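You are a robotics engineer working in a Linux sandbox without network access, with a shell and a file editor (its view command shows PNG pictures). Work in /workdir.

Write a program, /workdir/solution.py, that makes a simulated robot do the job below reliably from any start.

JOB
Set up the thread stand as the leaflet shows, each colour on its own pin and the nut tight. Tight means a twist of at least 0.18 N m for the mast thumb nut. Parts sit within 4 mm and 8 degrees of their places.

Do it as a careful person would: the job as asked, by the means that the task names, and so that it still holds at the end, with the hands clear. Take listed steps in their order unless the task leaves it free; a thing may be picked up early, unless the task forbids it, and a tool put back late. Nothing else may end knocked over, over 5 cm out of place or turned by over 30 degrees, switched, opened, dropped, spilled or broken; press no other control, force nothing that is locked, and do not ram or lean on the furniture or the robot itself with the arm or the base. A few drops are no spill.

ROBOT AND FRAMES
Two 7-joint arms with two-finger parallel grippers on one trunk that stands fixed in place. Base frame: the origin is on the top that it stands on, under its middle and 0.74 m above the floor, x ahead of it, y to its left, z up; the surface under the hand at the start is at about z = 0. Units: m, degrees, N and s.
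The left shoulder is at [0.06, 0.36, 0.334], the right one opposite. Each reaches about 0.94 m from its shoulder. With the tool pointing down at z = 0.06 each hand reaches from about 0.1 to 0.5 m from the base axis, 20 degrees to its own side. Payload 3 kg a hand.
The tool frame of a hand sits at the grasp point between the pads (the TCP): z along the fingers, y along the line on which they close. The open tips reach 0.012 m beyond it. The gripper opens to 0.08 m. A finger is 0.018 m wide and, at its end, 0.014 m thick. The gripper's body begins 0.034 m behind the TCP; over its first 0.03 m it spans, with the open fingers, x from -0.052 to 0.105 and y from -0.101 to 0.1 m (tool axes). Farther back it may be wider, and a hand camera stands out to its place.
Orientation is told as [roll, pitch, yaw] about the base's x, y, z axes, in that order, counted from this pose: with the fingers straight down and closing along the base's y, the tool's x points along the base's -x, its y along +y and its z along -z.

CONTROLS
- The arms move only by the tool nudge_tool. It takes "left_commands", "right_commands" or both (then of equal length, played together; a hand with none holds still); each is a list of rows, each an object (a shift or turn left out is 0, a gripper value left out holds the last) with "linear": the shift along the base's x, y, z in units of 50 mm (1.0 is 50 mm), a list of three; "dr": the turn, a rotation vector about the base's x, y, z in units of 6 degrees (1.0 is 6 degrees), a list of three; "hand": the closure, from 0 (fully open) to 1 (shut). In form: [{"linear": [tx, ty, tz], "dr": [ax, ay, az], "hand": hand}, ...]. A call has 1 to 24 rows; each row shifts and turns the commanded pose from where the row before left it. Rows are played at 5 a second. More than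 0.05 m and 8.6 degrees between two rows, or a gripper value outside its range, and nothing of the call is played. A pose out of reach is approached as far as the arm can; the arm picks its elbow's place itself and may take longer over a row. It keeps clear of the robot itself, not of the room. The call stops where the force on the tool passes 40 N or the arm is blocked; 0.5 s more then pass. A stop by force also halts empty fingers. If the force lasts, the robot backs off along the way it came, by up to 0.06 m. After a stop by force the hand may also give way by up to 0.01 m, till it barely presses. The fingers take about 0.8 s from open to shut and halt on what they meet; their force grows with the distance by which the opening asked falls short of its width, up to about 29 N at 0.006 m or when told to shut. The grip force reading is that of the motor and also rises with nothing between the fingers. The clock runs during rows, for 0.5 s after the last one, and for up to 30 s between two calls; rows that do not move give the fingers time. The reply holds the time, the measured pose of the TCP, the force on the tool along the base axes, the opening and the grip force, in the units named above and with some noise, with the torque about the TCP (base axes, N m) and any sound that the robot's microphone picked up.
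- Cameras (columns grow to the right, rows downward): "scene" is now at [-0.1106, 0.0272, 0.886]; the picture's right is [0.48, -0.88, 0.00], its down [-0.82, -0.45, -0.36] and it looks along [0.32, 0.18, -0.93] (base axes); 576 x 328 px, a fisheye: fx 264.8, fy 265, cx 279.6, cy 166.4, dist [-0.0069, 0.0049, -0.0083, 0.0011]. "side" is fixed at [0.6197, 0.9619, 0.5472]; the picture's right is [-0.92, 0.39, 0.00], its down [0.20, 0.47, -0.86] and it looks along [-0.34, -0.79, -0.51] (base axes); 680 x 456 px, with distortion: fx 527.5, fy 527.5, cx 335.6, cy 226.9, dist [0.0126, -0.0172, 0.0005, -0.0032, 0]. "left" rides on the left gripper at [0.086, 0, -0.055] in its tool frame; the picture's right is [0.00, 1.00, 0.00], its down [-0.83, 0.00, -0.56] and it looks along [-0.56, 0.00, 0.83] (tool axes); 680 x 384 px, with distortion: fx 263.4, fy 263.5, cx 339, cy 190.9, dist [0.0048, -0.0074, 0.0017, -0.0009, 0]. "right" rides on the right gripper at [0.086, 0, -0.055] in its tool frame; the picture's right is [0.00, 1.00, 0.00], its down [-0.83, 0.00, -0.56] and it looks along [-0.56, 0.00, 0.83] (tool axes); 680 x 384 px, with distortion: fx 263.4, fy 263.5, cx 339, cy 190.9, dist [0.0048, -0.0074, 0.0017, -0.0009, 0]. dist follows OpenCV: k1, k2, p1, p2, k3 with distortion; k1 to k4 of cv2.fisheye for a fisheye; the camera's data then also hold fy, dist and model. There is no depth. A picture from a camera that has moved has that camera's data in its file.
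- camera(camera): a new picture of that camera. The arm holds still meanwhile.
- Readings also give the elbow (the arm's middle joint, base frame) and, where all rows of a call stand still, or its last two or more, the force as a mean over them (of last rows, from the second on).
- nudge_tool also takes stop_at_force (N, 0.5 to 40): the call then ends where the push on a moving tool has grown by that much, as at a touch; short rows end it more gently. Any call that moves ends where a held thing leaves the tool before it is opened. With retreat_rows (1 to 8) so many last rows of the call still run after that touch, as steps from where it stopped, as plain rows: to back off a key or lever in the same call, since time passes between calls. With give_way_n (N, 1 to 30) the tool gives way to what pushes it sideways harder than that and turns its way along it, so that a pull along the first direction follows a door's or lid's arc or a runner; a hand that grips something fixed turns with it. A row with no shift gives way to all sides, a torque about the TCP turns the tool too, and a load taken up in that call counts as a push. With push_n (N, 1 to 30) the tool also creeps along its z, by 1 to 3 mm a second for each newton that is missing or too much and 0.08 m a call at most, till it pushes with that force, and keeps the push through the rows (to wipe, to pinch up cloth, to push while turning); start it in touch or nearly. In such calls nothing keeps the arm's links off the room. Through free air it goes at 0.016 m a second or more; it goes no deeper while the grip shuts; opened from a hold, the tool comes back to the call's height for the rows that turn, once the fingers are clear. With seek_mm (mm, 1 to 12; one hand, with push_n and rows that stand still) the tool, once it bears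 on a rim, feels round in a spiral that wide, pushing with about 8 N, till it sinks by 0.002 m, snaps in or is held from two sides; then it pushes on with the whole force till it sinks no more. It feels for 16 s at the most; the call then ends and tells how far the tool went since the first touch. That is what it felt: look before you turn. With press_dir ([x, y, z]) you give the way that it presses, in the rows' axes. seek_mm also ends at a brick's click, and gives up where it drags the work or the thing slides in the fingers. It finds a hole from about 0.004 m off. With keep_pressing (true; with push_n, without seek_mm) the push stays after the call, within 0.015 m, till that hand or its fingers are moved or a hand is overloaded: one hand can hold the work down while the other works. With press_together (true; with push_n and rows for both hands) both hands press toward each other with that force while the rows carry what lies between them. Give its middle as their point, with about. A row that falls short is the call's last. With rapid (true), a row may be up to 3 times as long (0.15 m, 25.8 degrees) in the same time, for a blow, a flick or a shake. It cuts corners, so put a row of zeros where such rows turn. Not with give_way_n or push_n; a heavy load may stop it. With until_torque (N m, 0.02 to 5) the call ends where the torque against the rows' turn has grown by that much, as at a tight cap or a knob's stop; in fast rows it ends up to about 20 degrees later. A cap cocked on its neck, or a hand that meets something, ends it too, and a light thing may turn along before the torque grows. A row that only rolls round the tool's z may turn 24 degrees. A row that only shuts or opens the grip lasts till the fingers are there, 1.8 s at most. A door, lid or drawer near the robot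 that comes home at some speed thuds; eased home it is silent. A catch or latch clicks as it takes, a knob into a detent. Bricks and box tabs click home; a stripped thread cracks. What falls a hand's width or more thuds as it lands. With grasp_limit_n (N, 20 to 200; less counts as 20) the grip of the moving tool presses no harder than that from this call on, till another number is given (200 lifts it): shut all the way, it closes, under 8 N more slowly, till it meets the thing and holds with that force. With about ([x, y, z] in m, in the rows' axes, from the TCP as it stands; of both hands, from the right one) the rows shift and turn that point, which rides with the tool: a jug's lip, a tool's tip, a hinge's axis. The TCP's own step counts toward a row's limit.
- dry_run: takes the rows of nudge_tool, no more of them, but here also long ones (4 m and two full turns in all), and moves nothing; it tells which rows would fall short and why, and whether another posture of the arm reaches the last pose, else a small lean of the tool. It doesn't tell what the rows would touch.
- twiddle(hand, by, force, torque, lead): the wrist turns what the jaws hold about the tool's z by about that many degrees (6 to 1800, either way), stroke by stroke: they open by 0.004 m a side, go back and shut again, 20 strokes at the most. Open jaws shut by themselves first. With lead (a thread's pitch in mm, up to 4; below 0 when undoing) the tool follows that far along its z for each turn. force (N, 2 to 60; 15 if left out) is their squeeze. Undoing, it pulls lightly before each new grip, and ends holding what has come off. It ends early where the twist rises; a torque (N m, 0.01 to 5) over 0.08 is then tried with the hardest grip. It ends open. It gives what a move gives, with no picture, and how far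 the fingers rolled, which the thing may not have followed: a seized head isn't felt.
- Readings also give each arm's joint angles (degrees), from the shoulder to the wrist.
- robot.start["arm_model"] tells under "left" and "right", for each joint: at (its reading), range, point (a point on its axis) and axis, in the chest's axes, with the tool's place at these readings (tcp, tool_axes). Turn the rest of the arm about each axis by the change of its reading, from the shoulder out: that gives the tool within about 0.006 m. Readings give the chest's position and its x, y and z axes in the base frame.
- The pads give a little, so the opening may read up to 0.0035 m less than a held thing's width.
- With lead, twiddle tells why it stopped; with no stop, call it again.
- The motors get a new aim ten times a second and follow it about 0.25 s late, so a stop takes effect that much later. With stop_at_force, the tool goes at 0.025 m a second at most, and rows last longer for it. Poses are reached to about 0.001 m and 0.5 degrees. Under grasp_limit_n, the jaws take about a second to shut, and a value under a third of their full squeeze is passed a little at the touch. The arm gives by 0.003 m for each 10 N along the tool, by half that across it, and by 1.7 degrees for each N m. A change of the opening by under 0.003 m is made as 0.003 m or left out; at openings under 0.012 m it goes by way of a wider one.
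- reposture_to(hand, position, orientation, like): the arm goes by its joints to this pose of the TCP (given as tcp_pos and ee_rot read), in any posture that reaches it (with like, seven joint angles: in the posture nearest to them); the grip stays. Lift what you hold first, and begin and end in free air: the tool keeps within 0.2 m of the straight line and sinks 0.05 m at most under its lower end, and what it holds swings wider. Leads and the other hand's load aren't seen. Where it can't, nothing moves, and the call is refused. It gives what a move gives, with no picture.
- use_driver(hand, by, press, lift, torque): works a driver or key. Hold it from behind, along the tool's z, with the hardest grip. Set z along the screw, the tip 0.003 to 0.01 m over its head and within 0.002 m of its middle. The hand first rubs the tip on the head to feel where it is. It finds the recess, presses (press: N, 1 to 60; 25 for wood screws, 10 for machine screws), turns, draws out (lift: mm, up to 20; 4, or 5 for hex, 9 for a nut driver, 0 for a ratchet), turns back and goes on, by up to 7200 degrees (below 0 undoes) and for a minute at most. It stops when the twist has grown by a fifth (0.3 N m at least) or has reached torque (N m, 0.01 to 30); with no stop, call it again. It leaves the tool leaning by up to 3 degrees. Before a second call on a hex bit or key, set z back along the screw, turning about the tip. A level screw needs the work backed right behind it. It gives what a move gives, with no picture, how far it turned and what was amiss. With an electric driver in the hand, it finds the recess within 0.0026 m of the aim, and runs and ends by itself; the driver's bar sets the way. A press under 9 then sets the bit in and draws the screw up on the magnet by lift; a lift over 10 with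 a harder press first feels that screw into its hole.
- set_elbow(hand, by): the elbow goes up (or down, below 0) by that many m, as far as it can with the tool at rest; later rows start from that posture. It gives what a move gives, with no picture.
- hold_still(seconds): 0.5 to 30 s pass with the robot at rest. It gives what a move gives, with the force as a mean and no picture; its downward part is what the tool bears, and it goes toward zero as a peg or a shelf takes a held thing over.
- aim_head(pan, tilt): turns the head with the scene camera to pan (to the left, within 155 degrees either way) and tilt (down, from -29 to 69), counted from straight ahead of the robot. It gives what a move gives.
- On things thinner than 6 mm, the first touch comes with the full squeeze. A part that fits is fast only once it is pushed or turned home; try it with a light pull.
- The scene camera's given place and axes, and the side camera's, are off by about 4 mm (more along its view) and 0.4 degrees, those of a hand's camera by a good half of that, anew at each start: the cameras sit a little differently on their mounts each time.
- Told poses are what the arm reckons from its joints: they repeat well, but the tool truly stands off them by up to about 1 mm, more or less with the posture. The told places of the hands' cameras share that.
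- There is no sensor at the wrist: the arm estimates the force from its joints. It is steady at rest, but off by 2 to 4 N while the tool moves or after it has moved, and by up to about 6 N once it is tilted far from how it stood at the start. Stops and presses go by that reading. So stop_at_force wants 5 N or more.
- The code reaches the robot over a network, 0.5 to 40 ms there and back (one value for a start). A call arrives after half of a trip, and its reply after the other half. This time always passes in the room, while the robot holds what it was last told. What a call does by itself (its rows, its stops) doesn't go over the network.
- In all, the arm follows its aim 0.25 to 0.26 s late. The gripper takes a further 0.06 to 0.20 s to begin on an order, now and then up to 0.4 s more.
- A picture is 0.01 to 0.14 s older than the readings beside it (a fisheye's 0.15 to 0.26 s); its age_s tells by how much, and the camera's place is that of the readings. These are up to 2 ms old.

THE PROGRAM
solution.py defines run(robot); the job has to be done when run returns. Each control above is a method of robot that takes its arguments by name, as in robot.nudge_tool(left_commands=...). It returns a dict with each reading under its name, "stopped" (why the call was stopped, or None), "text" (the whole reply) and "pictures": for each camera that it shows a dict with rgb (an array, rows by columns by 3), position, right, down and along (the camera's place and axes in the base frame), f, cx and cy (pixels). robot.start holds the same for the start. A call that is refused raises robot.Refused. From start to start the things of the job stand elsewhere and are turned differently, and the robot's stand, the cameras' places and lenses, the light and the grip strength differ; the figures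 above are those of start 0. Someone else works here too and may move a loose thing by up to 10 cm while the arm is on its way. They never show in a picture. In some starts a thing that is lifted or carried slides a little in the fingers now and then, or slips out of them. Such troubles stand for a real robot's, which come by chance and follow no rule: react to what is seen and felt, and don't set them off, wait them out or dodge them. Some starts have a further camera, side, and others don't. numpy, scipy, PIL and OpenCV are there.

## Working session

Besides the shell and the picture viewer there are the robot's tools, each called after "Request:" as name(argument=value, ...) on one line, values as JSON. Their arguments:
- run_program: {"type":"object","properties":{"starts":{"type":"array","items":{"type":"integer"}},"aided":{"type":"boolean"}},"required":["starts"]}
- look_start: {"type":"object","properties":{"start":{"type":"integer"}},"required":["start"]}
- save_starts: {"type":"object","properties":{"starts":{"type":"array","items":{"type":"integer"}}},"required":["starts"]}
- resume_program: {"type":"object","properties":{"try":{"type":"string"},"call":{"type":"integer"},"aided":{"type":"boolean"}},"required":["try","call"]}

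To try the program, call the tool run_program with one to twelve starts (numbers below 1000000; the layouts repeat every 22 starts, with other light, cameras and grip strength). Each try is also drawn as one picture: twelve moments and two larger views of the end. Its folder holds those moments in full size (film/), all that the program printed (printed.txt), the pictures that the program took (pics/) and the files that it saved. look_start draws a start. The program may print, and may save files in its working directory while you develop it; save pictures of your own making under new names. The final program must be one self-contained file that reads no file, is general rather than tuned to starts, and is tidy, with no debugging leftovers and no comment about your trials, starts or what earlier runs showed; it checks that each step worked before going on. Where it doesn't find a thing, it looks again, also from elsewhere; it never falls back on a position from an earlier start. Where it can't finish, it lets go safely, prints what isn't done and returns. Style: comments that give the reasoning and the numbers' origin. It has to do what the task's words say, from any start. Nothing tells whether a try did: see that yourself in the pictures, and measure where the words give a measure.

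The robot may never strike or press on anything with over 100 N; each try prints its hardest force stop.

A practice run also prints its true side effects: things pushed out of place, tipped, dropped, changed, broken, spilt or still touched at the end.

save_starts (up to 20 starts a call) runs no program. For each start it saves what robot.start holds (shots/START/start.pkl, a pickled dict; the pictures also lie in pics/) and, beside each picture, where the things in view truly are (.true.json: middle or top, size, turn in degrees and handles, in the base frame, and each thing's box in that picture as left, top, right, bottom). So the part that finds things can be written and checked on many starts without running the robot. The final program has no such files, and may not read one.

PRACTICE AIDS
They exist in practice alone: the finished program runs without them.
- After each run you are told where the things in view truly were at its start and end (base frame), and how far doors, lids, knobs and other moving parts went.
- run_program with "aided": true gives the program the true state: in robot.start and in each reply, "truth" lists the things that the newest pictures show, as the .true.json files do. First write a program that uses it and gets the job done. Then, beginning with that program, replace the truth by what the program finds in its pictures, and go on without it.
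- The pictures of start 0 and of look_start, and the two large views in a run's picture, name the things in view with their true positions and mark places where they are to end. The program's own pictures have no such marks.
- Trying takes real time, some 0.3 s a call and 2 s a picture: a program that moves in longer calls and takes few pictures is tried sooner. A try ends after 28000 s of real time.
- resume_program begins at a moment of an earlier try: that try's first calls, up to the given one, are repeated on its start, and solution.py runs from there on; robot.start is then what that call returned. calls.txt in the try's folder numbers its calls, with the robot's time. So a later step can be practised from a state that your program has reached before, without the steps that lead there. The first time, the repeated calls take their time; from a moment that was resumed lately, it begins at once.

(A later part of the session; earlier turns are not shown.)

```bash
cd /workdir; grep -v -E ' (down|up|open) |^\[\]' runs/009*/printed.txt | sed 's/ T \[[^]]*\]//; s/; the commanded.*//' | cut -c1-230 | head -48
```

```text
RP [ 63.8 -21.5 -24.4 147.6 -11.   52.7  47.6] 1.8 [63.7, -21.5, -24.3, 147.6, -11.1, 52.7, 47.7] None
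RP [ -2.1 -25.6  40.4 147.1  20.1  54.6  23.5] 2.5 [-1.9, -25.7, 40.3, 147.3, 20.2, 54.3, 23.3] None
RP [ 39.6 -19.7  -0.5 147.8  -0.2  51.9  39.3] 1.9 [38.3, -19.7, 0.8, 147.8, 0.1, 51.8, 38.9] None
pad1 grip 16.7 [0.2537, -0.0991, 0.0203] [0.2, -0.2, 0.0] F [-2.5, -0.2, 0.4] gap 0.0486 26.6 None
pad1 over 22.4 [0.2935, 0.0946, 0.1074] [0.2, 0.2, -0.1] F [-2.2, 0.5, 0.3] gap 0.0486 27.4 None
pad1 in 25.3 [0.2921, 0.0943, 0.0612] [-0.3, -0.1, -0.1] F [-0.8, 0.8, -0.8] gap 0.0486 27.0 None
STOP stopped in row 1 (right hand): the force on the tool changed by as much as was asked
pad2 grip 34.5 [0.3417, -0.0123, 0.03] [-0.3, -0.2, 0.0] F [-0.5, -0.1, -0.3] gap 0.0 17.7 None
pad2 over 41.6 [0.2896, 0.2103, 0.1071] [0.0, -0.1, 90.0] F [-0.8, 1.3, -1.3] gap 0.0 16.6 None
STOP stopped in row 4 (right hand): the force on the tool changed by as much as was asked
pad2 in 42.9 [0.2899, 0.2105, 0.102] [0.0, -0.1, 90.0] F [0.0, 1.3, -0.2] gap 0.0 17.2 stopped in row 4 (right hand): the force on the tool changed by as much as was asked
hol1 grip 52.6 [0.4214, -0.0105, 0.0456] [0.1, 0.0, 90.0] F [-0.8, 0.2, 0.1] gap 0.0358 29.2 None
hol1 over 60.0 [0.2922, 0.0939, 0.1346] [-0.2, 0.1, 0.0] F [-1.5, 0.2, -1.0] gap 0.0349 26.2 None
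STOP stopped in row 20 (right hand): the force on the tool changed by as much as was asked
hol1 in 64.8 [0.2923, 0.0945, 0.0645] [0.2, 0.0, 0.0] F [-1.5, -1.4, 3.4] gap 0.0349 26.5 stopped in row 20 (right hand): the force on the tool changed by as much as was asked
hol2 grip 75.7 [0.4169, -0.0904, 0.0459] [0.0, -0.1, -0.3] F [-1.3, 1.0, 0.2] gap 0.0358 29.3 None
hol2 over 82.3 [0.2901, 0.2102, 0.1354] [0.4, -0.2, 90.1] F [-0.9, -0.2, -1.4] gap 0.0358 29.1 None
STOP stopped in row 12 (right hand): the force on the tool changed by as much as was asked
hol2 in 85.3 [0.2897, 0.2105, 0.0951] [0.0, -0.3, 90.1] F [-2.8, 1.5, 0.2] gap 0.0358 28.4 stopped in row 12 (right hand): the force on the tool changed by as much as was asked
mast grip 97.0 [0.4844, -0.1456, 0.198] [0.2, -0.1, 0.4] F [-1.8, -1.6, -0.7] gap 0.0099 28.8 None
mast over 103.2 [0.3493, 0.1532, 0.2457] [0.1, -0.1, 46.5] F [-0.9, -0.4, -1.2] gap 0.0099 29.2 None
STOP stopped in row 12 (right hand): the force on the tool changed by as much as was asked
mast in 106.5 [0.3497, 0.1545, 0.2038] [0.1, -0.1, 46.5] F [-0.6, -0.1, -0.3] gap 0.0099 29.0 stopped in row 12 (right hand): the force on the tool changed by as much as was asked
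con1 grip 117.3 [0.2957, 0.4098, 0.2213] [0.0, 0.0, 50.3] F [0.2, 2.2, 1.1] gap 0.0 21.1 None
con1 over 120.1 [0.2957, 0.4098, 0.2213] [0.0, 0.0, 50.3] F [0.1, 2.1, 1.2] gap 0.0 20.8 None
con1 in 122.3 [0.2957, 0.4098, 0.2213] [0.0, 0.0, 50.3] F [0.0, 2.0, 1.2] gap 0.0 21.1 None
STOP stopped in row 4 (left hand): the force on the tool passed its limit at 118 N (the readings are from after the stop)
STOP stopped in row 1 (left hand): the force on the tool changed by as much as was asked
arm1 grip 135.3 [0.3214, 0.5217, 0.0906] [-0.4, 0.1, -3.9] F [-1.6, -0.8, 1.1] gap 0.0 23.3 None
arm1 over 142.2 [0.3491, 0.1532, 0.2471] [0.0, 0.1, -43.5] F [-0.3, 0.8, 9.1] gap 0.0 22.5 None
STOP stopped in row 2 (left hand): the force on the tool changed by as much as was asked
arm1 in 143.2 [0.3489, 0.1538, 0.2471] [0.1, 0.0, -43.6] F [0.2, -0.6, 1.1] gap 0.0 23.4 stopped in row 2 (left hand): the force on the tool changed by as much as was asked
STOP stopped in row 2 (right hand): the force on the tool changed by as much as was asked
spa grip 154.6 [0.3192, -0.121, 0.0297] [0.1, 0.3, -0.1] F [-2.6, 0.1, -0.5] gap 0.0218 29.6 None
spa over 161.7 [0.3494, 0.153, 0.2525] [-0.1, -0.2, 46.1] F [-0.9, -1.2, -1.4] gap 0.0218 29.2 None
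STOP stopped in row 13 (right hand): the force on the tool changed by as much as was asked
spa in 164.9 [0.3494, 0.1537, 0.2117] [0.1, 0.2, 46.7] F [-1.0, 1.2, 0.9] gap 0.0218 29.1 stopped in row 13 (right hand): the force on the tool changed by as much as was asked
arm2 grip 176.6 [0.3242, 0.5722, 0.0212] [0.0, -0.1, -4.0] F [-1.1, 2.4, 2.2] gap 0.0195 28.9 None
arm2 over 184.4 [0.3488, 0.1537, 0.2448] [0.2, 0.0, 46.6] F [0.0, 1.3, -1.6] gap 0.0195 28.5 None
STOP stopped in row 9 (left hand): the force on the tool changed by as much as was asked
arm2 in 186.7 [0.3491, 0.1534, 0.2205] [-0.2, 0.2, 46.1] F [0.1, -0.7, 1.0] gap 0.0195 28.6 stopped in row 9 (left hand): the force on the tool changed by as much as was asked
nut grip 200.0 [0.3051, -0.2235, 0.0215] [0.0, 0.0, 89.8] F [-1.2, 0.4, 0.7] gap 0.0253 28.8 None
STOP stopped in row 4 (right hand): the force on the tool changed by as much as was asked
nut on 208.2 [0.3496, 0.1535, 0.2482] [-0.2, 0.0, 46.0] F [-1.4, -0.5, -0.1] gap 0.0253 28.7 stopped in row 4 (right hand): the force on the tool changed by as much as was asked
tw 228.8 [0.3498, 0.1535, 0.2471] [-0.1, 0.2, -133.8] F [-1.5, -0.2, -0.5] gap 0.0 5.3 the grip shut on nothing
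['heard: thud', 'stops so far: 1, the hardest at 118 N', 'fingers rolled: 0.0', 'strokes: 0', 'stopped: the grip shut on nothing']
tw 230.8 [0.3498, 0.1535, 0.2471] [-0.1, 0.2, -133.8] F [-1.4, -0.2, -0.4] gap 0.0 5.8 the jaws are shut, and hold nothing
['stops so far: 1, the hardest at 118 N', 'fingers rolled: 0.0', 'strokes: 0', 'stopped: the jaws are shut, and hold nothing']
```

```bash
cd /workdir && ls -la . dev runs && cat runs/009_start0/printed.txt | head -150
```

```text
.:
total 44
drwxr-xr-x  7 agent agent 4096 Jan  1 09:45 .
drwxr-xr-x 22 root  root  4096 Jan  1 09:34 ..
drwxr-xr-x  2 agent agent 4096 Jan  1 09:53 dev
drwxr-xr-x  2 agent agent 4096 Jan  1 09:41 pics
drwxr-xr-x 29 agent agent 4096 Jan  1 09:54 runs
drwxr-xr-x 42 agent agent 4096 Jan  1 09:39 shots
-rw-r--r--  1 agent agent 5994 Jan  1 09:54 solution.py
drwxr-xr-x  3 agent agent 4096 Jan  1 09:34 start0
-rw-r--r--  1 agent agent  834 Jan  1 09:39 truth.py

dev:
total 52
drwxr-xr-x 2 agent agent 4096 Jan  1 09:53 .
drwxr-xr-x 7 agent agent 4096 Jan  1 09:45 ..
-rw-r--r-- 1 agent agent 1469 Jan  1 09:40 base.py
-rw-r--r-- 1 agent agent 2180 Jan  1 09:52 kin.py
-rw-r--r-- 1 agent agent  673 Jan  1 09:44 mont.py
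-rw-r--r-- 1 agent agent 1050 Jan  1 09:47 par.pkl
-rw-r--r-- 1 agent agent 1836 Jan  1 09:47 par2.pkl
-rw-r--r-- 1 agent agent 2503 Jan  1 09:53 room.py
-rw-r--r-- 1 agent agent 1361 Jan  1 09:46 s1.py
-rw-r--r-- 1 agent agent 1739 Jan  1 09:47 s2.py
-rw-r--r-- 1 agent agent 8830 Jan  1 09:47 shapefit.py

runs:
total 116
drwxr-xr-x 29 agent agent 4096 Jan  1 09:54 .
drwxr-xr-x  7 agent agent 4096 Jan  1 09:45 ..
drwxr-xr-x  4 agent agent 4096 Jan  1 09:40 003_start0
drwxr-xr-x  4 agent agent 4096 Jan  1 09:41 004_start0
drwxr-xr-x  4 agent agent 4096 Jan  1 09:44 005_start0
drwxr-xr-x  4 agent agent 4096 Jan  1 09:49 006_start22
drwxr-xr-x  4 agent agent 4096 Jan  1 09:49 006_start23
drwxr-xr-x  4 agent agent 4096 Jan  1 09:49 006_start24
drwxr-xr-x  4 agent agent 4096 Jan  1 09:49 006_start25
drwxr-xr-x  4 agent agent 4096 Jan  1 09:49 006_start26
drwxr-xr-x  4 agent agent 4096 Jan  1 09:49 006_start27
drwxr-xr-x  4 agent agent 4096 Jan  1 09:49 006_start28
drwxr-xr-x  4 agent agent 4096 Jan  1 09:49 006_start29
drwxr-xr-x  4 agent agent 4096 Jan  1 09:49 006_start30
drwxr-xr-x  4 agent agent 4096 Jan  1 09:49 006_start31
drwxr-xr-x  4 agent agent 4096 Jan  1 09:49 006_start32
drwxr-xr-x  4 agent agent 4096 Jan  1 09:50 007_start33
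drwxr-xr-x  4 agent agent 4096 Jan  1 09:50 007_start34
drwxr-xr-x  4 agent agent 4096 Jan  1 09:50 007_start35
drwxr-xr-x  4 agent agent 4096 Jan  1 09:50 007_start36
drwxr-xr-x  4 agent agent 4096 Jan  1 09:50 007_start37
drwxr-xr-x  4 agent agent 4096 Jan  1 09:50 007_start38
drwxr-xr-x  4 agent agent 4096 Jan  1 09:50 007_start39
drwxr-xr-x  4 agent agent 4096 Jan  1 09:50 007_start40
drwxr-xr-x  4 agent agent 4096 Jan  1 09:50 007_start41
drwxr-xr-x  4 agent agent 4096 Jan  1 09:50 007_start42
drwxr-xr-x  4 agent agent 4096 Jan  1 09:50 007_start43
drwxr-xr-x  4 agent agent 4096 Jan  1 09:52 008_start40
drwxr-xr-x  4 agent agent 4096 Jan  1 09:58 009_start0
RP [ 63.8 -21.5 -24.4 147.6 -11.   52.7  47.6] 1.8 [63.7, -21.5, -24.3, 147.6, -11.1, 52.7, 47.7] None
RP [ -2.1 -25.6  40.4 147.1  20.1  54.6  23.5] 2.5 [-1.9, -25.7, 40.3, 147.3, 20.2, 54.3, 23.3] None
RP [ 39.6 -19.7  -0.5 147.8  -0.2  51.9  39.3] 1.9 [38.3, -19.7, 0.8, 147.8, 0.1, 51.8, 38.9] None
pad1 down 14.7 [0.2538, -0.0991, 0.0202] [0.2, -0.2, -0.1] F [-2.7, -0.1, 0.1] T [-0.05, -0.38, 0.2] gap 0.08 0.1 None
pad1 grip 16.7 [0.2537, -0.0991, 0.0203] [0.2, -0.2, 0.0] F [-2.5, -0.2, 0.4] T [-0.12, -0.39, 0.17] gap 0.0486 26.6 None
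pad1 up 18.8 [0.2541, -0.0999, 0.1503] [-0.4, -0.1, 0.0] F [-0.4, -0.1, -1.3] T [0.0, -0.14, 0.03] gap 0.0486 27.3 None
pad1 over 22.4 [0.2935, 0.0946, 0.1074] [0.2, 0.2, -0.1] F [-2.2, 0.5, 0.3] T [-0.25, -0.46, 0.15] gap 0.0486 27.4 None
pad1 in 25.3 [0.2921, 0.0943, 0.0612] [-0.3, -0.1, -0.1] F [-0.8, 0.8, -0.8] T [-0.19, -0.17, 0.04] gap 0.0486 27.0 None
pad1 open 26.9 [0.2923, 0.0942, 0.0613] [-0.3, -0.1, -0.1] F [-0.8, 0.3, -0.6] T [-0.24, -0.21, -0.03] gap 0.0794 0.2 None
[]
STOP stopped in row 1 (right hand): the force on the tool changed by as much as was asked; the commanded pose now lies on the row's line, as far along as the tool got
pad2 down 32.8 [0.3416, -0.0119, 0.0299] [-0.3, -0.2, 0.0] F [-1.0, -0.3, 0.7] T [-0.12, -0.13, 0.09] gap 0.0794 0.0 stopped in row 1 (right hand): the force on the tool changed by as much as was asked; the commanded pose now lies on the row's line, as far along as the tool got
pad2 grip 34.5 [0.3417, -0.0123, 0.03] [-0.3, -0.2, 0.0] F [-0.5, -0.1, -0.3] T [-0.07, -0.14, 0.09] gap 0.0 17.7 None
pad2 up 36.6 [0.3402, -0.0118, 0.1496] [0.0, 0.4, 0.0] F [-1.6, -1.0, -0.9] T [-0.03, -0.38, -0.09] gap 0.0 17.3 None
pad2 over 41.6 [0.2896, 0.2103, 0.1071] [0.0, -0.1, 90.0] F [-0.8, 1.3, -1.3] T [-0.23, -0.25, 0.06] gap 0.0 16.6 None
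STOP stopped in row 4 (right hand): the force on the tool changed by as much as was asked; the commanded pose now lies on the row's line, as far along as the tool got
pad2 in 42.9 [0.2899, 0.2105, 0.102] [0.0, -0.1, 90.0] F [0.0, 1.3, -0.2] T [-0.1, -0.12, 0.08] gap 0.0 17.2 stopped in row 4 (right hand): the force on the tool changed by as much as was asked; the commanded pose now lies on the row's line, as far along as the tool got
pad2 open 44.6 [0.2902, 0.2103, 0.1019] [0.0, -0.1, 90.0] F [-0.2, 0.8, -0.2] T [-0.14, 0.01, 0.15] gap 0.0797 0.0 None
[]
hol1 down 51.1 [0.4216, -0.0105, 0.046] [0.1, 0.1, 90.0] F [-0.7, 0.3, 0.4] T [-0.28, -0.15, 0.02] gap 0.0797 0.0 None
hol1 grip 52.6 [0.4214, -0.0105, 0.0456] [0.1, 0.0, 90.0] F [-0.8, 0.2, 0.1] T [-0.28, -0.18, 0.08] gap 0.0358 29.2 None
hol1 up 55.0 [0.4208, -0.0105, 0.1603] [-0.1, -0.1, 90.0] F [-0.7, -1.8, -0.4] T [0.11, -0.21, 0.02] gap 0.0358 28.8 None
hol1 over 60.0 [0.2922, 0.0939, 0.1346] [-0.2, 0.1, 0.0] F [-1.5, 0.2, -1.0] T [-0.12, -0.25, 0.12] gap 0.0349 26.2 None
STOP stopped in row 20 (right hand): the force on the tool changed by as much as was asked; the commanded pose now lies on the row's line, as far along as the tool got
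hol1 in 64.8 [0.2923, 0.0945, 0.0645] [0.2, 0.0, 0.0] F [-1.5, -1.4, 3.4] T [-0.1, -0.06, 0.1] gap 0.0349 26.5 stopped in row 20 (right hand): the force on the tool changed by as much as was asked; the commanded pose now lies on the row's line, as far along as the tool got
hol1 open 66.1 [0.2924, 0.0945, 0.0636] [0.2, 0.0, 0.0] F [0.0, -1.0, 0.6] T [0.01, -0.04, 0.01] gap 0.048 0.0 None
[]
hol2 down 74.0 [0.417, -0.0905, 0.0459] [0.0, -0.1, -0.3] F [-1.3, 0.9, 0.1] T [-0.18, -0.34, 0.04] gap 0.08 0.2 None
hol2 grip 75.7 [0.4169, -0.0904, 0.0459] [0.0, -0.1, -0.3] F [-1.3, 1.0, 0.2] T [-0.18, -0.34, 0.04] gap 0.0358 29.3 None
hol2 up 77.6 [0.4159, -0.0905, 0.1602] [-0.1, 0.1, 0.2] F [-1.4, -0.9, -1.2] T [-0.08, -0.37, -0.07] gap 0.0358 28.8 None
hol2 over 82.3 [0.2901, 0.2102, 0.1354] [0.4, -0.2, 90.1] F [-0.9, -0.2, -1.4] T [-0.01, -0.21, -0.05] gap 0.0358 29.1 None
STOP stopped in row 12 (right hand): the force on the tool changed by as much as was asked; the commanded pose now lies on the row's line, as far along as the tool got
hol2 in 85.3 [0.2897, 0.2105, 0.0951] [0.0, -0.3, 90.1] F [-2.8, 1.5, 0.2] T [-0.21, -0.45, -0.09] gap 0.0358 28.4 stopped in row 12 (right hand): the force on the tool changed by as much as was asked; the commanded pose now lies on the row's line, as far along as the tool got
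hol2 open 86.7 [0.2902, 0.2097, 0.0951] [0.0, -0.3, 90.1] F [-2.5, 0.5, 0.9] T [-0.1, -0.41, 0.0] gap 0.0477 0.0 None
[]
mast down 95.5 [0.4844, -0.1455, 0.1982] [0.2, -0.1, 0.5] F [-1.8, -1.7, -0.7] T [0.1, -0.29, 0.1] gap 0.0397 0.2 None
mast grip 97.0 [0.4844, -0.1456, 0.198] [0.2, -0.1, 0.4] F [-1.8, -1.6, -0.7] T [0.1, -0.3, 0.1] gap 0.0099 28.8 None
mast up 98.9 [0.4843, -0.1454, 0.3003] [0.2, -0.1, -0.1] F [-2.4, -0.1, -1.3] T [0.05, -0.32, 0.1] gap 0.0099 29.0 None
mast over 103.2 [0.3493, 0.1532, 0.2457] [0.1, -0.1, 46.5] F [-0.9, -0.4, -1.2] T [-0.13, -0.32, -0.03] gap 0.0099 29.2 None
STOP stopped in row 12 (right hand): the force on the tool changed by as much as was asked; the commanded pose now lies on the row's line, as far along as the tool got
mast in 106.5 [0.3497, 0.1545, 0.2038] [0.1, -0.1, 46.5] F [-0.6, -0.1, -0.3] T [-0.08, -0.11, 0.18] gap 0.0099 29.0 stopped in row 12 (right hand): the force on the tool changed by as much as was asked; the commanded pose now lies on the row's line, as far along as the tool got
mast open 108.0 [0.3494, 0.1532, 0.2038] [0.1, -0.1, 46.5] F [-1.6, 0.0, -0.5] T [-0.06, -0.16, 0.12] gap 0.04 0.1 None
[]
con1 down 115.5 [0.2958, 0.4098, 0.2214] [0.0, 0.0, 50.3] F [0.2, 2.1, 1.2] T [-0.2, -0.24, -0.15] gap 0.08 0.1 None
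con1 grip 117.3 [0.2957, 0.4098, 0.2213] [0.0, 0.0, 50.3] F [0.2, 2.2, 1.1] T [-0.2, -0.24, -0.15] gap 0.0 21.1 None
con1 up 118.0 [0.2958, 0.4098, 0.2213] [0.0, 0.0, 50.3] F [0.1, 2.1, 1.2] T [-0.2, -0.24, -0.15] gap 0.0 20.9 None
con1 over 120.1 [0.2957, 0.4098, 0.2213] [0.0, 0.0, 50.3] F [0.1, 2.1, 1.2] T [-0.19, -0.25, -0.14] gap 0.0 20.8 None
con1 in 122.3 [0.2957, 0.4098, 0.2213] [0.0, 0.0, 50.3] F [0.0, 2.0, 1.2] T [-0.2, -0.25, -0.14] gap 0.0 21.1 None
con1 open 124.4 [0.2958, 0.4098, 0.2212] [0.0, 0.0, 50.3] F [0.1, 2.0, 1.3] T [-0.2, -0.24, -0.14] gap 0.08 0.0 None
[]
STOP stopped in row 4 (left hand): the force on the tool passed its limit at 118 N (the readings are from after the stop); the commanded pose is now the measured one
STOP stopped in row 1 (left hand): the force on the tool changed by as much as was asked; the commanded pose now lies on the row's line, as far along as the tool got
arm1 down 133.8 [0.321, 0.5214, 0.0903] [-0.6, -0.2, -3.9] F [0.0, -2.0, 8.2] T [-0.64, -0.09, -0.19] gap 0.0358 0.1 stopped in row 1 (left hand): the force on the tool changed by as much as was asked; the commanded pose now lies on the row's line, as far along as the tool got
arm1 grip 135.3 [0.3214, 0.5217, 0.0906] [-0.4, 0.1, -3.9] F [-1.6, -0.8, 1.1] T [-0.09, -0.31, -0.16] gap 0.0 23.3 None
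arm1 up 137.9 [0.3211, 0.522, 0.2695] [-0.1, -0.2, -3.8] F [-0.3, 0.5, -0.3] T [0.02, -0.14, -0.03] gap 0.0 23.2 None
arm1 over 142.2 [0.3491, 0.1532, 0.2471] [0.0, 0.1, -43.5] F [-0.3, 0.8, 9.1] T [-0.1, -0.03, -0.1] gap 0.0 22.5 None
STOP stopped in row 2 (left hand): the force on the tool changed by as much as was asked; the commanded pose now lies on the row's line, as far along as the tool got
arm1 in 143.2 [0.3489, 0.1538, 0.2471] [0.1, 0.0, -43.6] F [0.2, -0.6, 1.1] T [0.0, -0.09, 0.0] gap 0.0 23.4 stopped in row 2 (left hand): the force on the tool changed by as much as was asked; the commanded pose now lies on the row's line, as far along as the tool got
arm1 open 144.8 [0.3478, 0.1537, 0.2468] [0.1, 0.0, -43.6] F [0.8, -0.2, -0.7] T [-0.05, -0.03, 0.01] gap 0.0358 0.2 None
[]
STOP stopped in row 2 (right hand): the force on the tool changed by as much as was asked; the commanded pose now lies on the row's line, as far along as the tool got
spa down 153.1 [0.3185, -0.1205, 0.0296] [0.3, -0.2, -0.1] F [-3.1, 0.5, 1.5] T [0.02, -0.32, 0.07] gap 0.048 0.1 stopped in row 2 (right hand): the force on the tool changed by as much as was asked; the commanded pose now lies on the row's line, as far along as the tool got
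spa grip 154.6 [0.3192, -0.121, 0.0297] [0.1, 0.3, -0.1] F [-2.6, 0.1, -0.5] T [-0.2, -0.32, 0.16] gap 0.0218 29.6 None
spa up 157.9 [0.3168, -0.121, 0.2696] [0.1, -0.2, -0.1] F [-2.1, -1.5, -1.9] T [0.14, -0.38, -0.01] gap 0.0218 29.3 None
spa over 161.7 [0.3494, 0.153, 0.2525] [-0.1, -0.2, 46.1] F [-0.9, -1.2, -1.4] T [-0.07, -0.15, 0.1] gap 0.0218 29.2 None
STOP stopped in row 13 (right hand): the force on the tool changed by as much as was asked; the commanded pose now lies on the row's line, as far along as the tool got
spa in 164.9 [0.3494, 0.1537, 0.2117] [0.1, 0.2, 46.7] F [-1.0, 1.2, 0.9] T [-0.14, -0.25, -0.01] gap 0.0218 29.1 stopped in row 13 (right hand): the force on the tool changed by as much as was asked; the commanded pose now lies on the row's line, as far along as the tool got
spa open 166.5 [0.3494, 0.1537, 0.2117] [0.1, 0.2, 46.7] F [-0.7, 1.2, 0.2] T [-0.16, -0.24, -0.01] gap 0.0477 0.1 None
[]
arm2 down 175.2 [0.3242, 0.5723, 0.0212] [0.0, 0.0, -4.0] F [-1.1, 2.3, 2.0] T [-0.26, -0.19, -0.1] gap 0.0358 0.1 None
arm2 grip 176.6 [0.3242, 0.5722, 0.0212] [0.0, -0.1, -4.0] F [-1.1, 2.4, 2.2] T [-0.27, -0.21, -0.1] gap 0.0195 28.9 None
arm2 up 179.9 [0.3237, 0.5718, 0.2694] [0.0, 0.0, -3.9] F [-1.4, 0.1, 1.4] T [-0.05, -0.19, -0.11] gap 0.0195 28.6 None
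arm2 over 184.4 [0.3488, 0.1537, 0.2448] [0.2, 0.0, 46.6] F [0.0, 1.3, -1.6] T [-0.19, -0.15, -0.02] gap 0.0195 28.5 None
STOP stopped in row 9 (left hand): the force on the tool changed by as much as was asked; the commanded pose now lies on the row's line, as far along as the tool got
arm2 in 186.7 [0.3491, 0.1534, 0.2205] [-0.2, 0.2, 46.1] F [0.1, -0.7, 1.0] T [0.18, -0.16, 0.05] gap 0.0195 28.6 stopped in row 9 (left hand): the force on the tool changed by as much as was asked; the commanded pose now lies on the row's line, as far along as the tool got
arm2 open 188.1 [0.349, 0.1534, 0.2205] [-0.2, 0.2, 46.1] F [0.3, -0.9, 0.0] T [0.17, -0.14, 0.04] gap 0.0355 0.0 None
[]
nut down 198.5 [0.3051, -0.2235, 0.0215] [0.0, 0.0, 89.9] F [-1.2, 0.5, 0.7] T [-0.19, -0.37, 0.08] gap 0.0477 0.1 None
nut grip 200.0 [0.3051, -0.2235, 0.0215] [0.0, 0.0, 89.8] F [-1.2, 0.4, 0.7] T [-0.17, -0.36, 0.08] gap 0.0253 28.8 None
nut up 203.3 [0.3068, -0.2235, 0.2697] [-0.2, -0.1, 90.4] F [-1.1, -1.3, -0.4] T [0.0, -0.3, -0.04] gap 0.0253 28.8 None
STOP stopped in row 4 (right hand): the force on the tool changed by as much as was asked; the commanded pose now lies on the row's line, as far along as the tool got
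nut on 208.2 [0.3496, 0.1535, 0.2482] [-0.2, 0.0, 46.0] F [-1.4, -0.5, -0.1] T [-0.02, -0.26, 0.04] gap 0.0253 28.7 stopped in row 4 (right hand): the force on the tool changed by as much as was asked; the commanded pose now lies on the row's line, as far along as the tool got
tw 228.8 [0.3498, 0.1535, 0.2471] [-0.1, 0.2, -133.8] F [-1.5, -0.2, -0.5] T [-0.01, -0.25, 0.12] gap 0.0 5.3 the grip shut on nothing
['heard: thud', 'stops so far: 1, the hardest at 118 N', 'fingers rolled: 0.0', 'strokes: 0', 'stopped: the grip shut on nothing']
tw 230.8 [0.3498, 0.1535, 0.2471] [-0.1, 0.2, -133.8] F [-1.4, -0.2, -0.4] T [-0.01, -0.23, 0.12] gap 0.0 5.8 the jaws are shut, and hold nothing
['stops so far: 1, the hardest at 118 N', 'fingers rolled: 0.0', 'strokes: 0', 'stopped: the jaws are shut, and hold nothing']
tw 232.9 [0.3498, 0.1535, 0.2471] [-0.1, 0.2, -133.8] F [-1.2, 0.1, -0.5] T [-0.04, -0.23, 0.11] gap 0.0 5.1 the jaws are shut, and hold nothing
['stops so far: 1, the hardest at 118 N', 'fingers rolled: 0.0', 'strokes: 0', 'stopped: the jaws are shut, and hold nothing']
tw 234.9 [0.3498, 0.1535, 0.2471] [-0.1, 0.2, -133.8] F [-1.3, -0.2, -0.5] T [0.0, -0.23, 0.11] gap 0.0 5.7 the jaws are shut, and hold nothing
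['stops so far: 1, the hardest at 118 N', 'fingers rolled: 0.0', 'strokes: 0', 'stopped: the jaws are shut, and hold nothing']
```

```bash
cd /workdir && cat solution.py && cat dev/base.py && cat dev/kin.py
```

```text
import numpy as np, cv2, pickle
from scipy.spatial.transform import Rotation as Rot
R0=np.diag([-1.,1,-1])
def ori(yaw=0,pitch=0,roll=0): return Rot.from_euler('xyz',[roll,pitch,yaw],degrees=True).as_matrix()@R0
class H:
    def __init__(s,robot): s.r=robot; s.last=robot.start; s.n=0
    def pose(s,h):
        return np.array(s.last[h+'_tcp_pos']), Rot.from_euler('xyz',s.last[h+'_ee_rot'],degrees=True).as_matrix()@R0
    def go(s,h,p=None,R=None,hand=None,step=0.04,still=0,**kw):
        p0,Rr=s.pose(h)
        d=np.zeros(3) if p is None else np.array(p)-p0
        rv=np.zeros(3) if R is None else Rot.from_matrix(R@Rr.T).as_rotvec(degrees=True)
        n=max(1,int(np.ceil(max(np.linalg.norm(d)/step,np.linalg.norm(rv)/8))))
        row={'linear':list(d/n/0.05),'dr':list(rv/n/6)}
        if hand is not None: row['hand']=hand
        rows=[row]*n+[{}]*still
        for i in range(0,len(rows),24):
            s.last=s.r.nudge_tool(**{h+'_commands':rows[i:i+24]},**kw)
            if s.last['stopped']: print('STOP',s.last['stopped']); break
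        return s.last
    def look(s,c,name=None):
        s.cam=s.r.camera(camera=c)
        p=s.cam['pictures'][c]
        if name: pickle.dump((p,s.cam.get('truth')),open(name+'.pkl','wb'))
        return p
    def say(s,h,tag=''):
        l=s.last
        print(tag,l['time_s'],l[h+'_tcp_pos'],l[h+'_ee_rot'],'F',l[h+'_ft_force'],'T',l[h+'_wrist_torque'],'gap',l[h+'_finger_gap'],l[h+'_grasp_force'],l['stopped'])
def rotm(v):
    t=np.linalg.norm(v)
    if t<1e-12: return np.eye(3)
    k=v/t;K=np.array([[0,-k[2],k[1]],[k[2],0,-k[0]],[-k[1],k[0],0]]);return np.eye(3)+np.sin(t)*K+(1-np.cos(t))*K@K
class Kin:
    def __init__(s,st,h):
        m=st['arm_model'][h];c=np.array(st['chest position'])
        s.q0=np.radians(m['at']);s.P=np.array(m['point'])+c;s.A=np.array(m['axis']);s.A/=np.linalg.norm(s.A,axis=1)[:,None]
        s.tcp=np.array(m['tcp'])+c;s.R=np.array(m['tool_axes']).T;s.lim=np.radians(m['range'])
    def fk(s,q):
        R=np.eye(3);t=np.zeros(3);P=[];A=[]
        for i in range(7):
            P.append(R@s.P[i]+t);A.append(R@s.A[i]);r=rotm(s.A[i]*(q[i]-s.q0[i]));t=t+R@(s.P[i]-r@s.P[i]);R=R@r
        return R@s.tcp+t,R@s.R,np.array(P),np.array(A)
    def track(s,q,p,R,n=40,W=np.ones(7),k=0,rest=None):
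        p0,Ra,_,_=s.fk(q);rv=Rot.from_matrix(R@Ra.T).as_rotvec()
        for f in np.r_[np.linspace(0,1,n+1)[1:],1,1]:
            x,Rx,P,A=s.fk(q);J=np.r_[np.cross(A,x-P).T,A.T]
            e=np.r_[p0+f*(p-p0)-x,Rot.from_matrix(rotm(rv*f)@Ra@Rx.T).as_rotvec()]
            Ji=W[:,None]*J.T@np.linalg.inv(J*W@J.T+1e-6*np.eye(6));q=q+Ji@e
        return q
def run(robot):
    h=H(robot); K=Kin(robot.start,'right')
    def rp(a,q):
        t=h.last['time_s'];p,R,_,_=K.fk(q)
        h.last=robot.reposture_to(hand=a,position=list(p),orientation=list(Rot.from_matrix(R@R0).as_euler('xyz',degrees=True)),like=list(np.degrees(q)))
        print('RP',np.degrees(q).round(1),round(h.last['time_s']-t,1),h.last[a+'_joint angles'],h.last['stopped'])
    h.go('left',[0.35,0.5,0.25],ori())
    h.go('right',[0.38,-0.1,0.28],ori())
    for seed in([70,-20,-30,140,0,60,30],[-10,-20,50,140,0,60,30],[40,-20,0,140,0,60,40]):
        rp('right',K.track(np.radians(seed),np.array([0.38,-0.1,0.28]),ori()))
    b=np.array([0.3492,0.1536,0]);Rb=Rot.from_euler('z',1.43,degrees=True).as_matrix()
    pin=lambda sx,sy:b+Rb@[sx*.058,sy*.058,0]
    Z=lambda p,z:[p[0],p[1],z]
    def grip(a,c): h.go(a,hand=c,still=5) if 0 else setattr(h,'last',robot.nudge_tool(**{a+'_commands':[{'hand':c},{},{}]}))
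    def pick(a,p,z,yaw,top,name,op=0,up=None):
        h.go(a,Z(p,top),ori(yaw),hand=op); h.go(a,Z(p,z+0.04),ori(yaw),still=1); h.look(a,name+'_pre')
        h.go(a,Z(p,z),ori(yaw),stop_at_force=8); h.say(a,name+' down'); grip(a,1); h.say(a,name+' grip')
        h.go(a,Z(p,up or top),ori(yaw),step=.02,still=1); h.say(a,name+' up'); h.look(a,name+'_held')
    def put(a,p,z0,z1,yaw,top,name,op=0,f=8):
        h.go(a,Z(p,top),ori(yaw)); h.go(a,Z(p,z0),ori(yaw),still=1); h.go(a,Z(p,z0),ori(yaw),still=1); h.say(a,name+' over'); h.look(a,name+'_over')
        h.go(a,Z(p,z1),ori(yaw),step=.004,stop_at_force=f); h.say(a,name+' in'); h.look(a,name+'_in')
        grip(a,op); h.say(a,name+' open'); print([l for l in h.last['text'].split('\n') if 'sound' in l or 'heard' in l])
        h.go(a,Z(h.pose(a)[0],top),ori(yaw),still=1); h.look(a,name+'_after')
    r='right'
    pick(r,[.2539,-.0999],.0205,0,.15,'pad1'); put(r,pin(-1,-1),.107,.062,0,.15,'pad1')
    pick(r,[.3411,-.0121],.0205,0,.15,'pad2'); put(r,pin(-1,1),.107,.062,90,.16,'pad2')
    pick(r,[.421,-.0102],.046,90,.16,'hol1'); put(r,pin(-1,-1),.135,.058,0,.16,'hol1',.4)
    pick(r,[.4161,-.0902],.046,0,.16,'hol2'); put(r,pin(-1,1),.135,.058,90,.16,'hol2',.4)
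    h.go(r,[.35,0,.27],ori()); pick(r,[.4842,-.1454],.198,0,.27,'mast',.5,.30); put(r,b,.245,.198,46.4,.30,'mast',.5,12)
    h.go(r,[.35,-.25,.28],ori())
    l='left'
    pick(l,[.252,.338],.105,90,.2,'con1'); put(l,pin(-1,1),.2,.10,-43.6,.2,'con1')
    h.go(l,[.33,.3,.2],ori()); h.go(l,[.33,.5,.2],ori())
    pick(l,[.321,.522],.0215,-4,.15,'arm1',.55,.27); put(l,b+[-.001,0,0],.245,.2,46.4-90,.27,'arm1',.55)
    h.go(l,[.35,.5,.27],ori())
    pick(r,[.318,-.121],.022,0,.15,'spa',.4,.27); put(r,b,.252,.204,46.4,.27,'spa',.4)
    h.go(r,[.35,-.25,.28],ori())
    pick(l,[.324,.572],.0215,-4,.15,'arm2',.55,.27); put(l,b+[-.001,0,0],.245,.212,46.4,.27,'arm2',.55)
    h.go(l,[.35,.5,.27],ori())
    pick(r,[.306,-.2232],.0215,90,.15,'nut',.4,.27)
    h.go(r,Z(b,.27),ori(46.4)); h.go(r,Z(b,.255),ori(46.4),still=1); h.look(r,'nut_over')
    h.go(r,Z(b,.235),ori(46.4),step=.003,stop_at_force=6); h.say(r,'nut on'); h.look(r,'nut_in')
    for i in range(4):
        h.last=robot.twiddle(hand=r,by=1800,lead=1.0,torque=0.25); h.say(r,'tw'); print([l for l in h.last['text'].split('\n') if not l.startswith(('left','right_','chest','head','time'))])
    h.go(r,Z(b,.28),hand=0.3,still=1); h.look(r,'end')
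import numpy as np, cv2, pickle
from scipy.spatial.transform import Rotation as Rot
R0=np.diag([-1.,1,-1])
def ori(yaw=0,pitch=0,roll=0): return Rot.from_euler('xyz',[roll,pitch,yaw],degrees=True).as_matrix()@R0
class H:
    def __init__(s,robot): s.r=robot; s.last=robot.start; s.n=0
    def pose(s,h):
        return np.array(s.last[h+'_tcp_pos']), Rot.from_euler('xyz',s.last[h+'_ee_rot'],degrees=True).as_matrix()@R0
    def go(s,h,p=None,R=None,hand=None,step=0.04,still=0,**kw):
        p0,Rr=s.pose(h)
        d=np.zeros(3) if p is None else np.array(p)-p0
        rv=np.zeros(3) if R is None else Rot.from_matrix(R@Rr.T).as_rotvec(degrees=True)
        n=max(1,int(np.ceil(max(np.linalg.norm(d)/step,np.linalg.norm(rv)/8))))
        row={'linear':list(d/n/0.05),'dr':list(rv/n/6)}
        if hand is not None: row['hand']=hand
        rows=[row]*n+[{}]*still
        for i in range(0,len(rows),24):
            s.last=s.r.nudge_tool(**{h+'_commands':rows[i:i+24]},**kw)
            if s.last['stopped']: print('STOP',s.last['stopped']); break
        return s.last
    def look(s,c,name=None):
        s.cam=s.r.camera(camera=c)
        p=s.cam['pictures'][c]
        if name: pickle.dump((p,s.cam.get('truth')),open(name+'.pkl','wb'))
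        return p
    def say(s,h,tag=''):
        l=s.last
        print(tag,l['time_s'],l[h+'_tcp_pos'],l[h+'_ee_rot'],'F',l[h+'_ft_force'],'T',l[h+'_wrist_torque'],'gap',l[h+'_finger_gap'],l[h+'_grasp_force'],l['stopped'])
import numpy as np,pickle
from scipy.spatial.transform import Rotation as Rot
R0=np.diag([-1.,1,-1])
def rotm(v):
    t=np.linalg.norm(v)
    if t<1e-12: return np.eye(3)
    k=v/t;K=np.array([[0,-k[2],k[1]],[k[2],0,-k[0]],[-k[1],k[0],0]]);return np.eye(3)+np.sin(t)*K+(1-np.cos(t))*K@K
class Kin:
    def __init__(s,st,h):
        m=st['arm_model'][h];c=np.array(st['chest position'])
        s.q0=np.radians(m['at']);s.P=np.array(m['point'])+c;s.A=np.array(m['axis']);s.A/=np.linalg.norm(s.A,axis=1)[:,None]
        s.tcp=np.array(m['tcp'])+c;s.R=np.array(m['tool_axes']).T;s.lim=np.radians(m['range'])
    def fk(s,q):
        R=np.eye(3);t=np.zeros(3);P=[];A=[]
        for i in range(7):
            P.append(R@s.P[i]+t);A.append(R@s.A[i]);r=rotm(s.A[i]*(q[i]-s.q0[i]));t=t+R@(s.P[i]-r@s.P[i]);R=R@r
        return R@s.tcp+t,R@s.R,np.array(P),np.array(A)
    def track(s,q,p,R,n=40,W=np.ones(7),k=0,rest=None):
        p0,Ra,_,_=s.fk(q);rv=Rot.from_matrix(R@Ra.T).as_rotvec()
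        for f in np.r_[np.linspace(0,1,n+1)[1:],1,1]:
            x,Rx,P,A=s.fk(q);J=np.r_[np.cross(A,x-P).T,A.T]
            e=np.r_[p0+f*(p-p0)-x,Rot.from_matrix(rotm(rv*f)@Ra@Rx.T).as_rotvec()]
            Ji=W[:,None]*J.T@np.linalg.inv(J*W@J.T+1e-6*np.eye(6));q=q+Ji@e
        return q
if __name__=='__main__':
    st=pickle.load(open('../shots/18/start.pkl','rb'));log=pickle.load(open('../runs/008_start40/log.pkl','rb'))
    np.set_printoptions(precision=1,suppress=True,linewidth=150)
    for (t0,a),(t1,b) in zip(log[:7],log[1:7]):
        h='left' if 'left' in t1 else 'right';K=Kin(st,h)
        q=np.radians(a[h+'_joint angles']);R=Rot.from_euler('xyz',b[h+'_ee_rot'],degrees=True).as_matrix()@R0
        print(t1,np.degrees(q),'->',np.array(b[h+'_joint angles']),'emul',np.degrees(K.track(q,np.array(b[h+'_tcp_pos']),R)),'fkerr',(K.fk(np.radians(b[h+'_joint angles']))[0]-b[h+'_tcp_pos'])*1000)
    for t,b in log:
        if b['stopped']: print(t,b['stopped'][:150],b['right_joint angles'],Kin(st,'right').fk(np.radians(b['right_joint angles']))[2][[3,5,6]].round(3)*1000)
    for h in('left','right'):
        K=Kin(st,h);x,R,P,A=K.fk(np.zeros(7));print(h,x*1000,R,P*1000,A,sep='\n')
```

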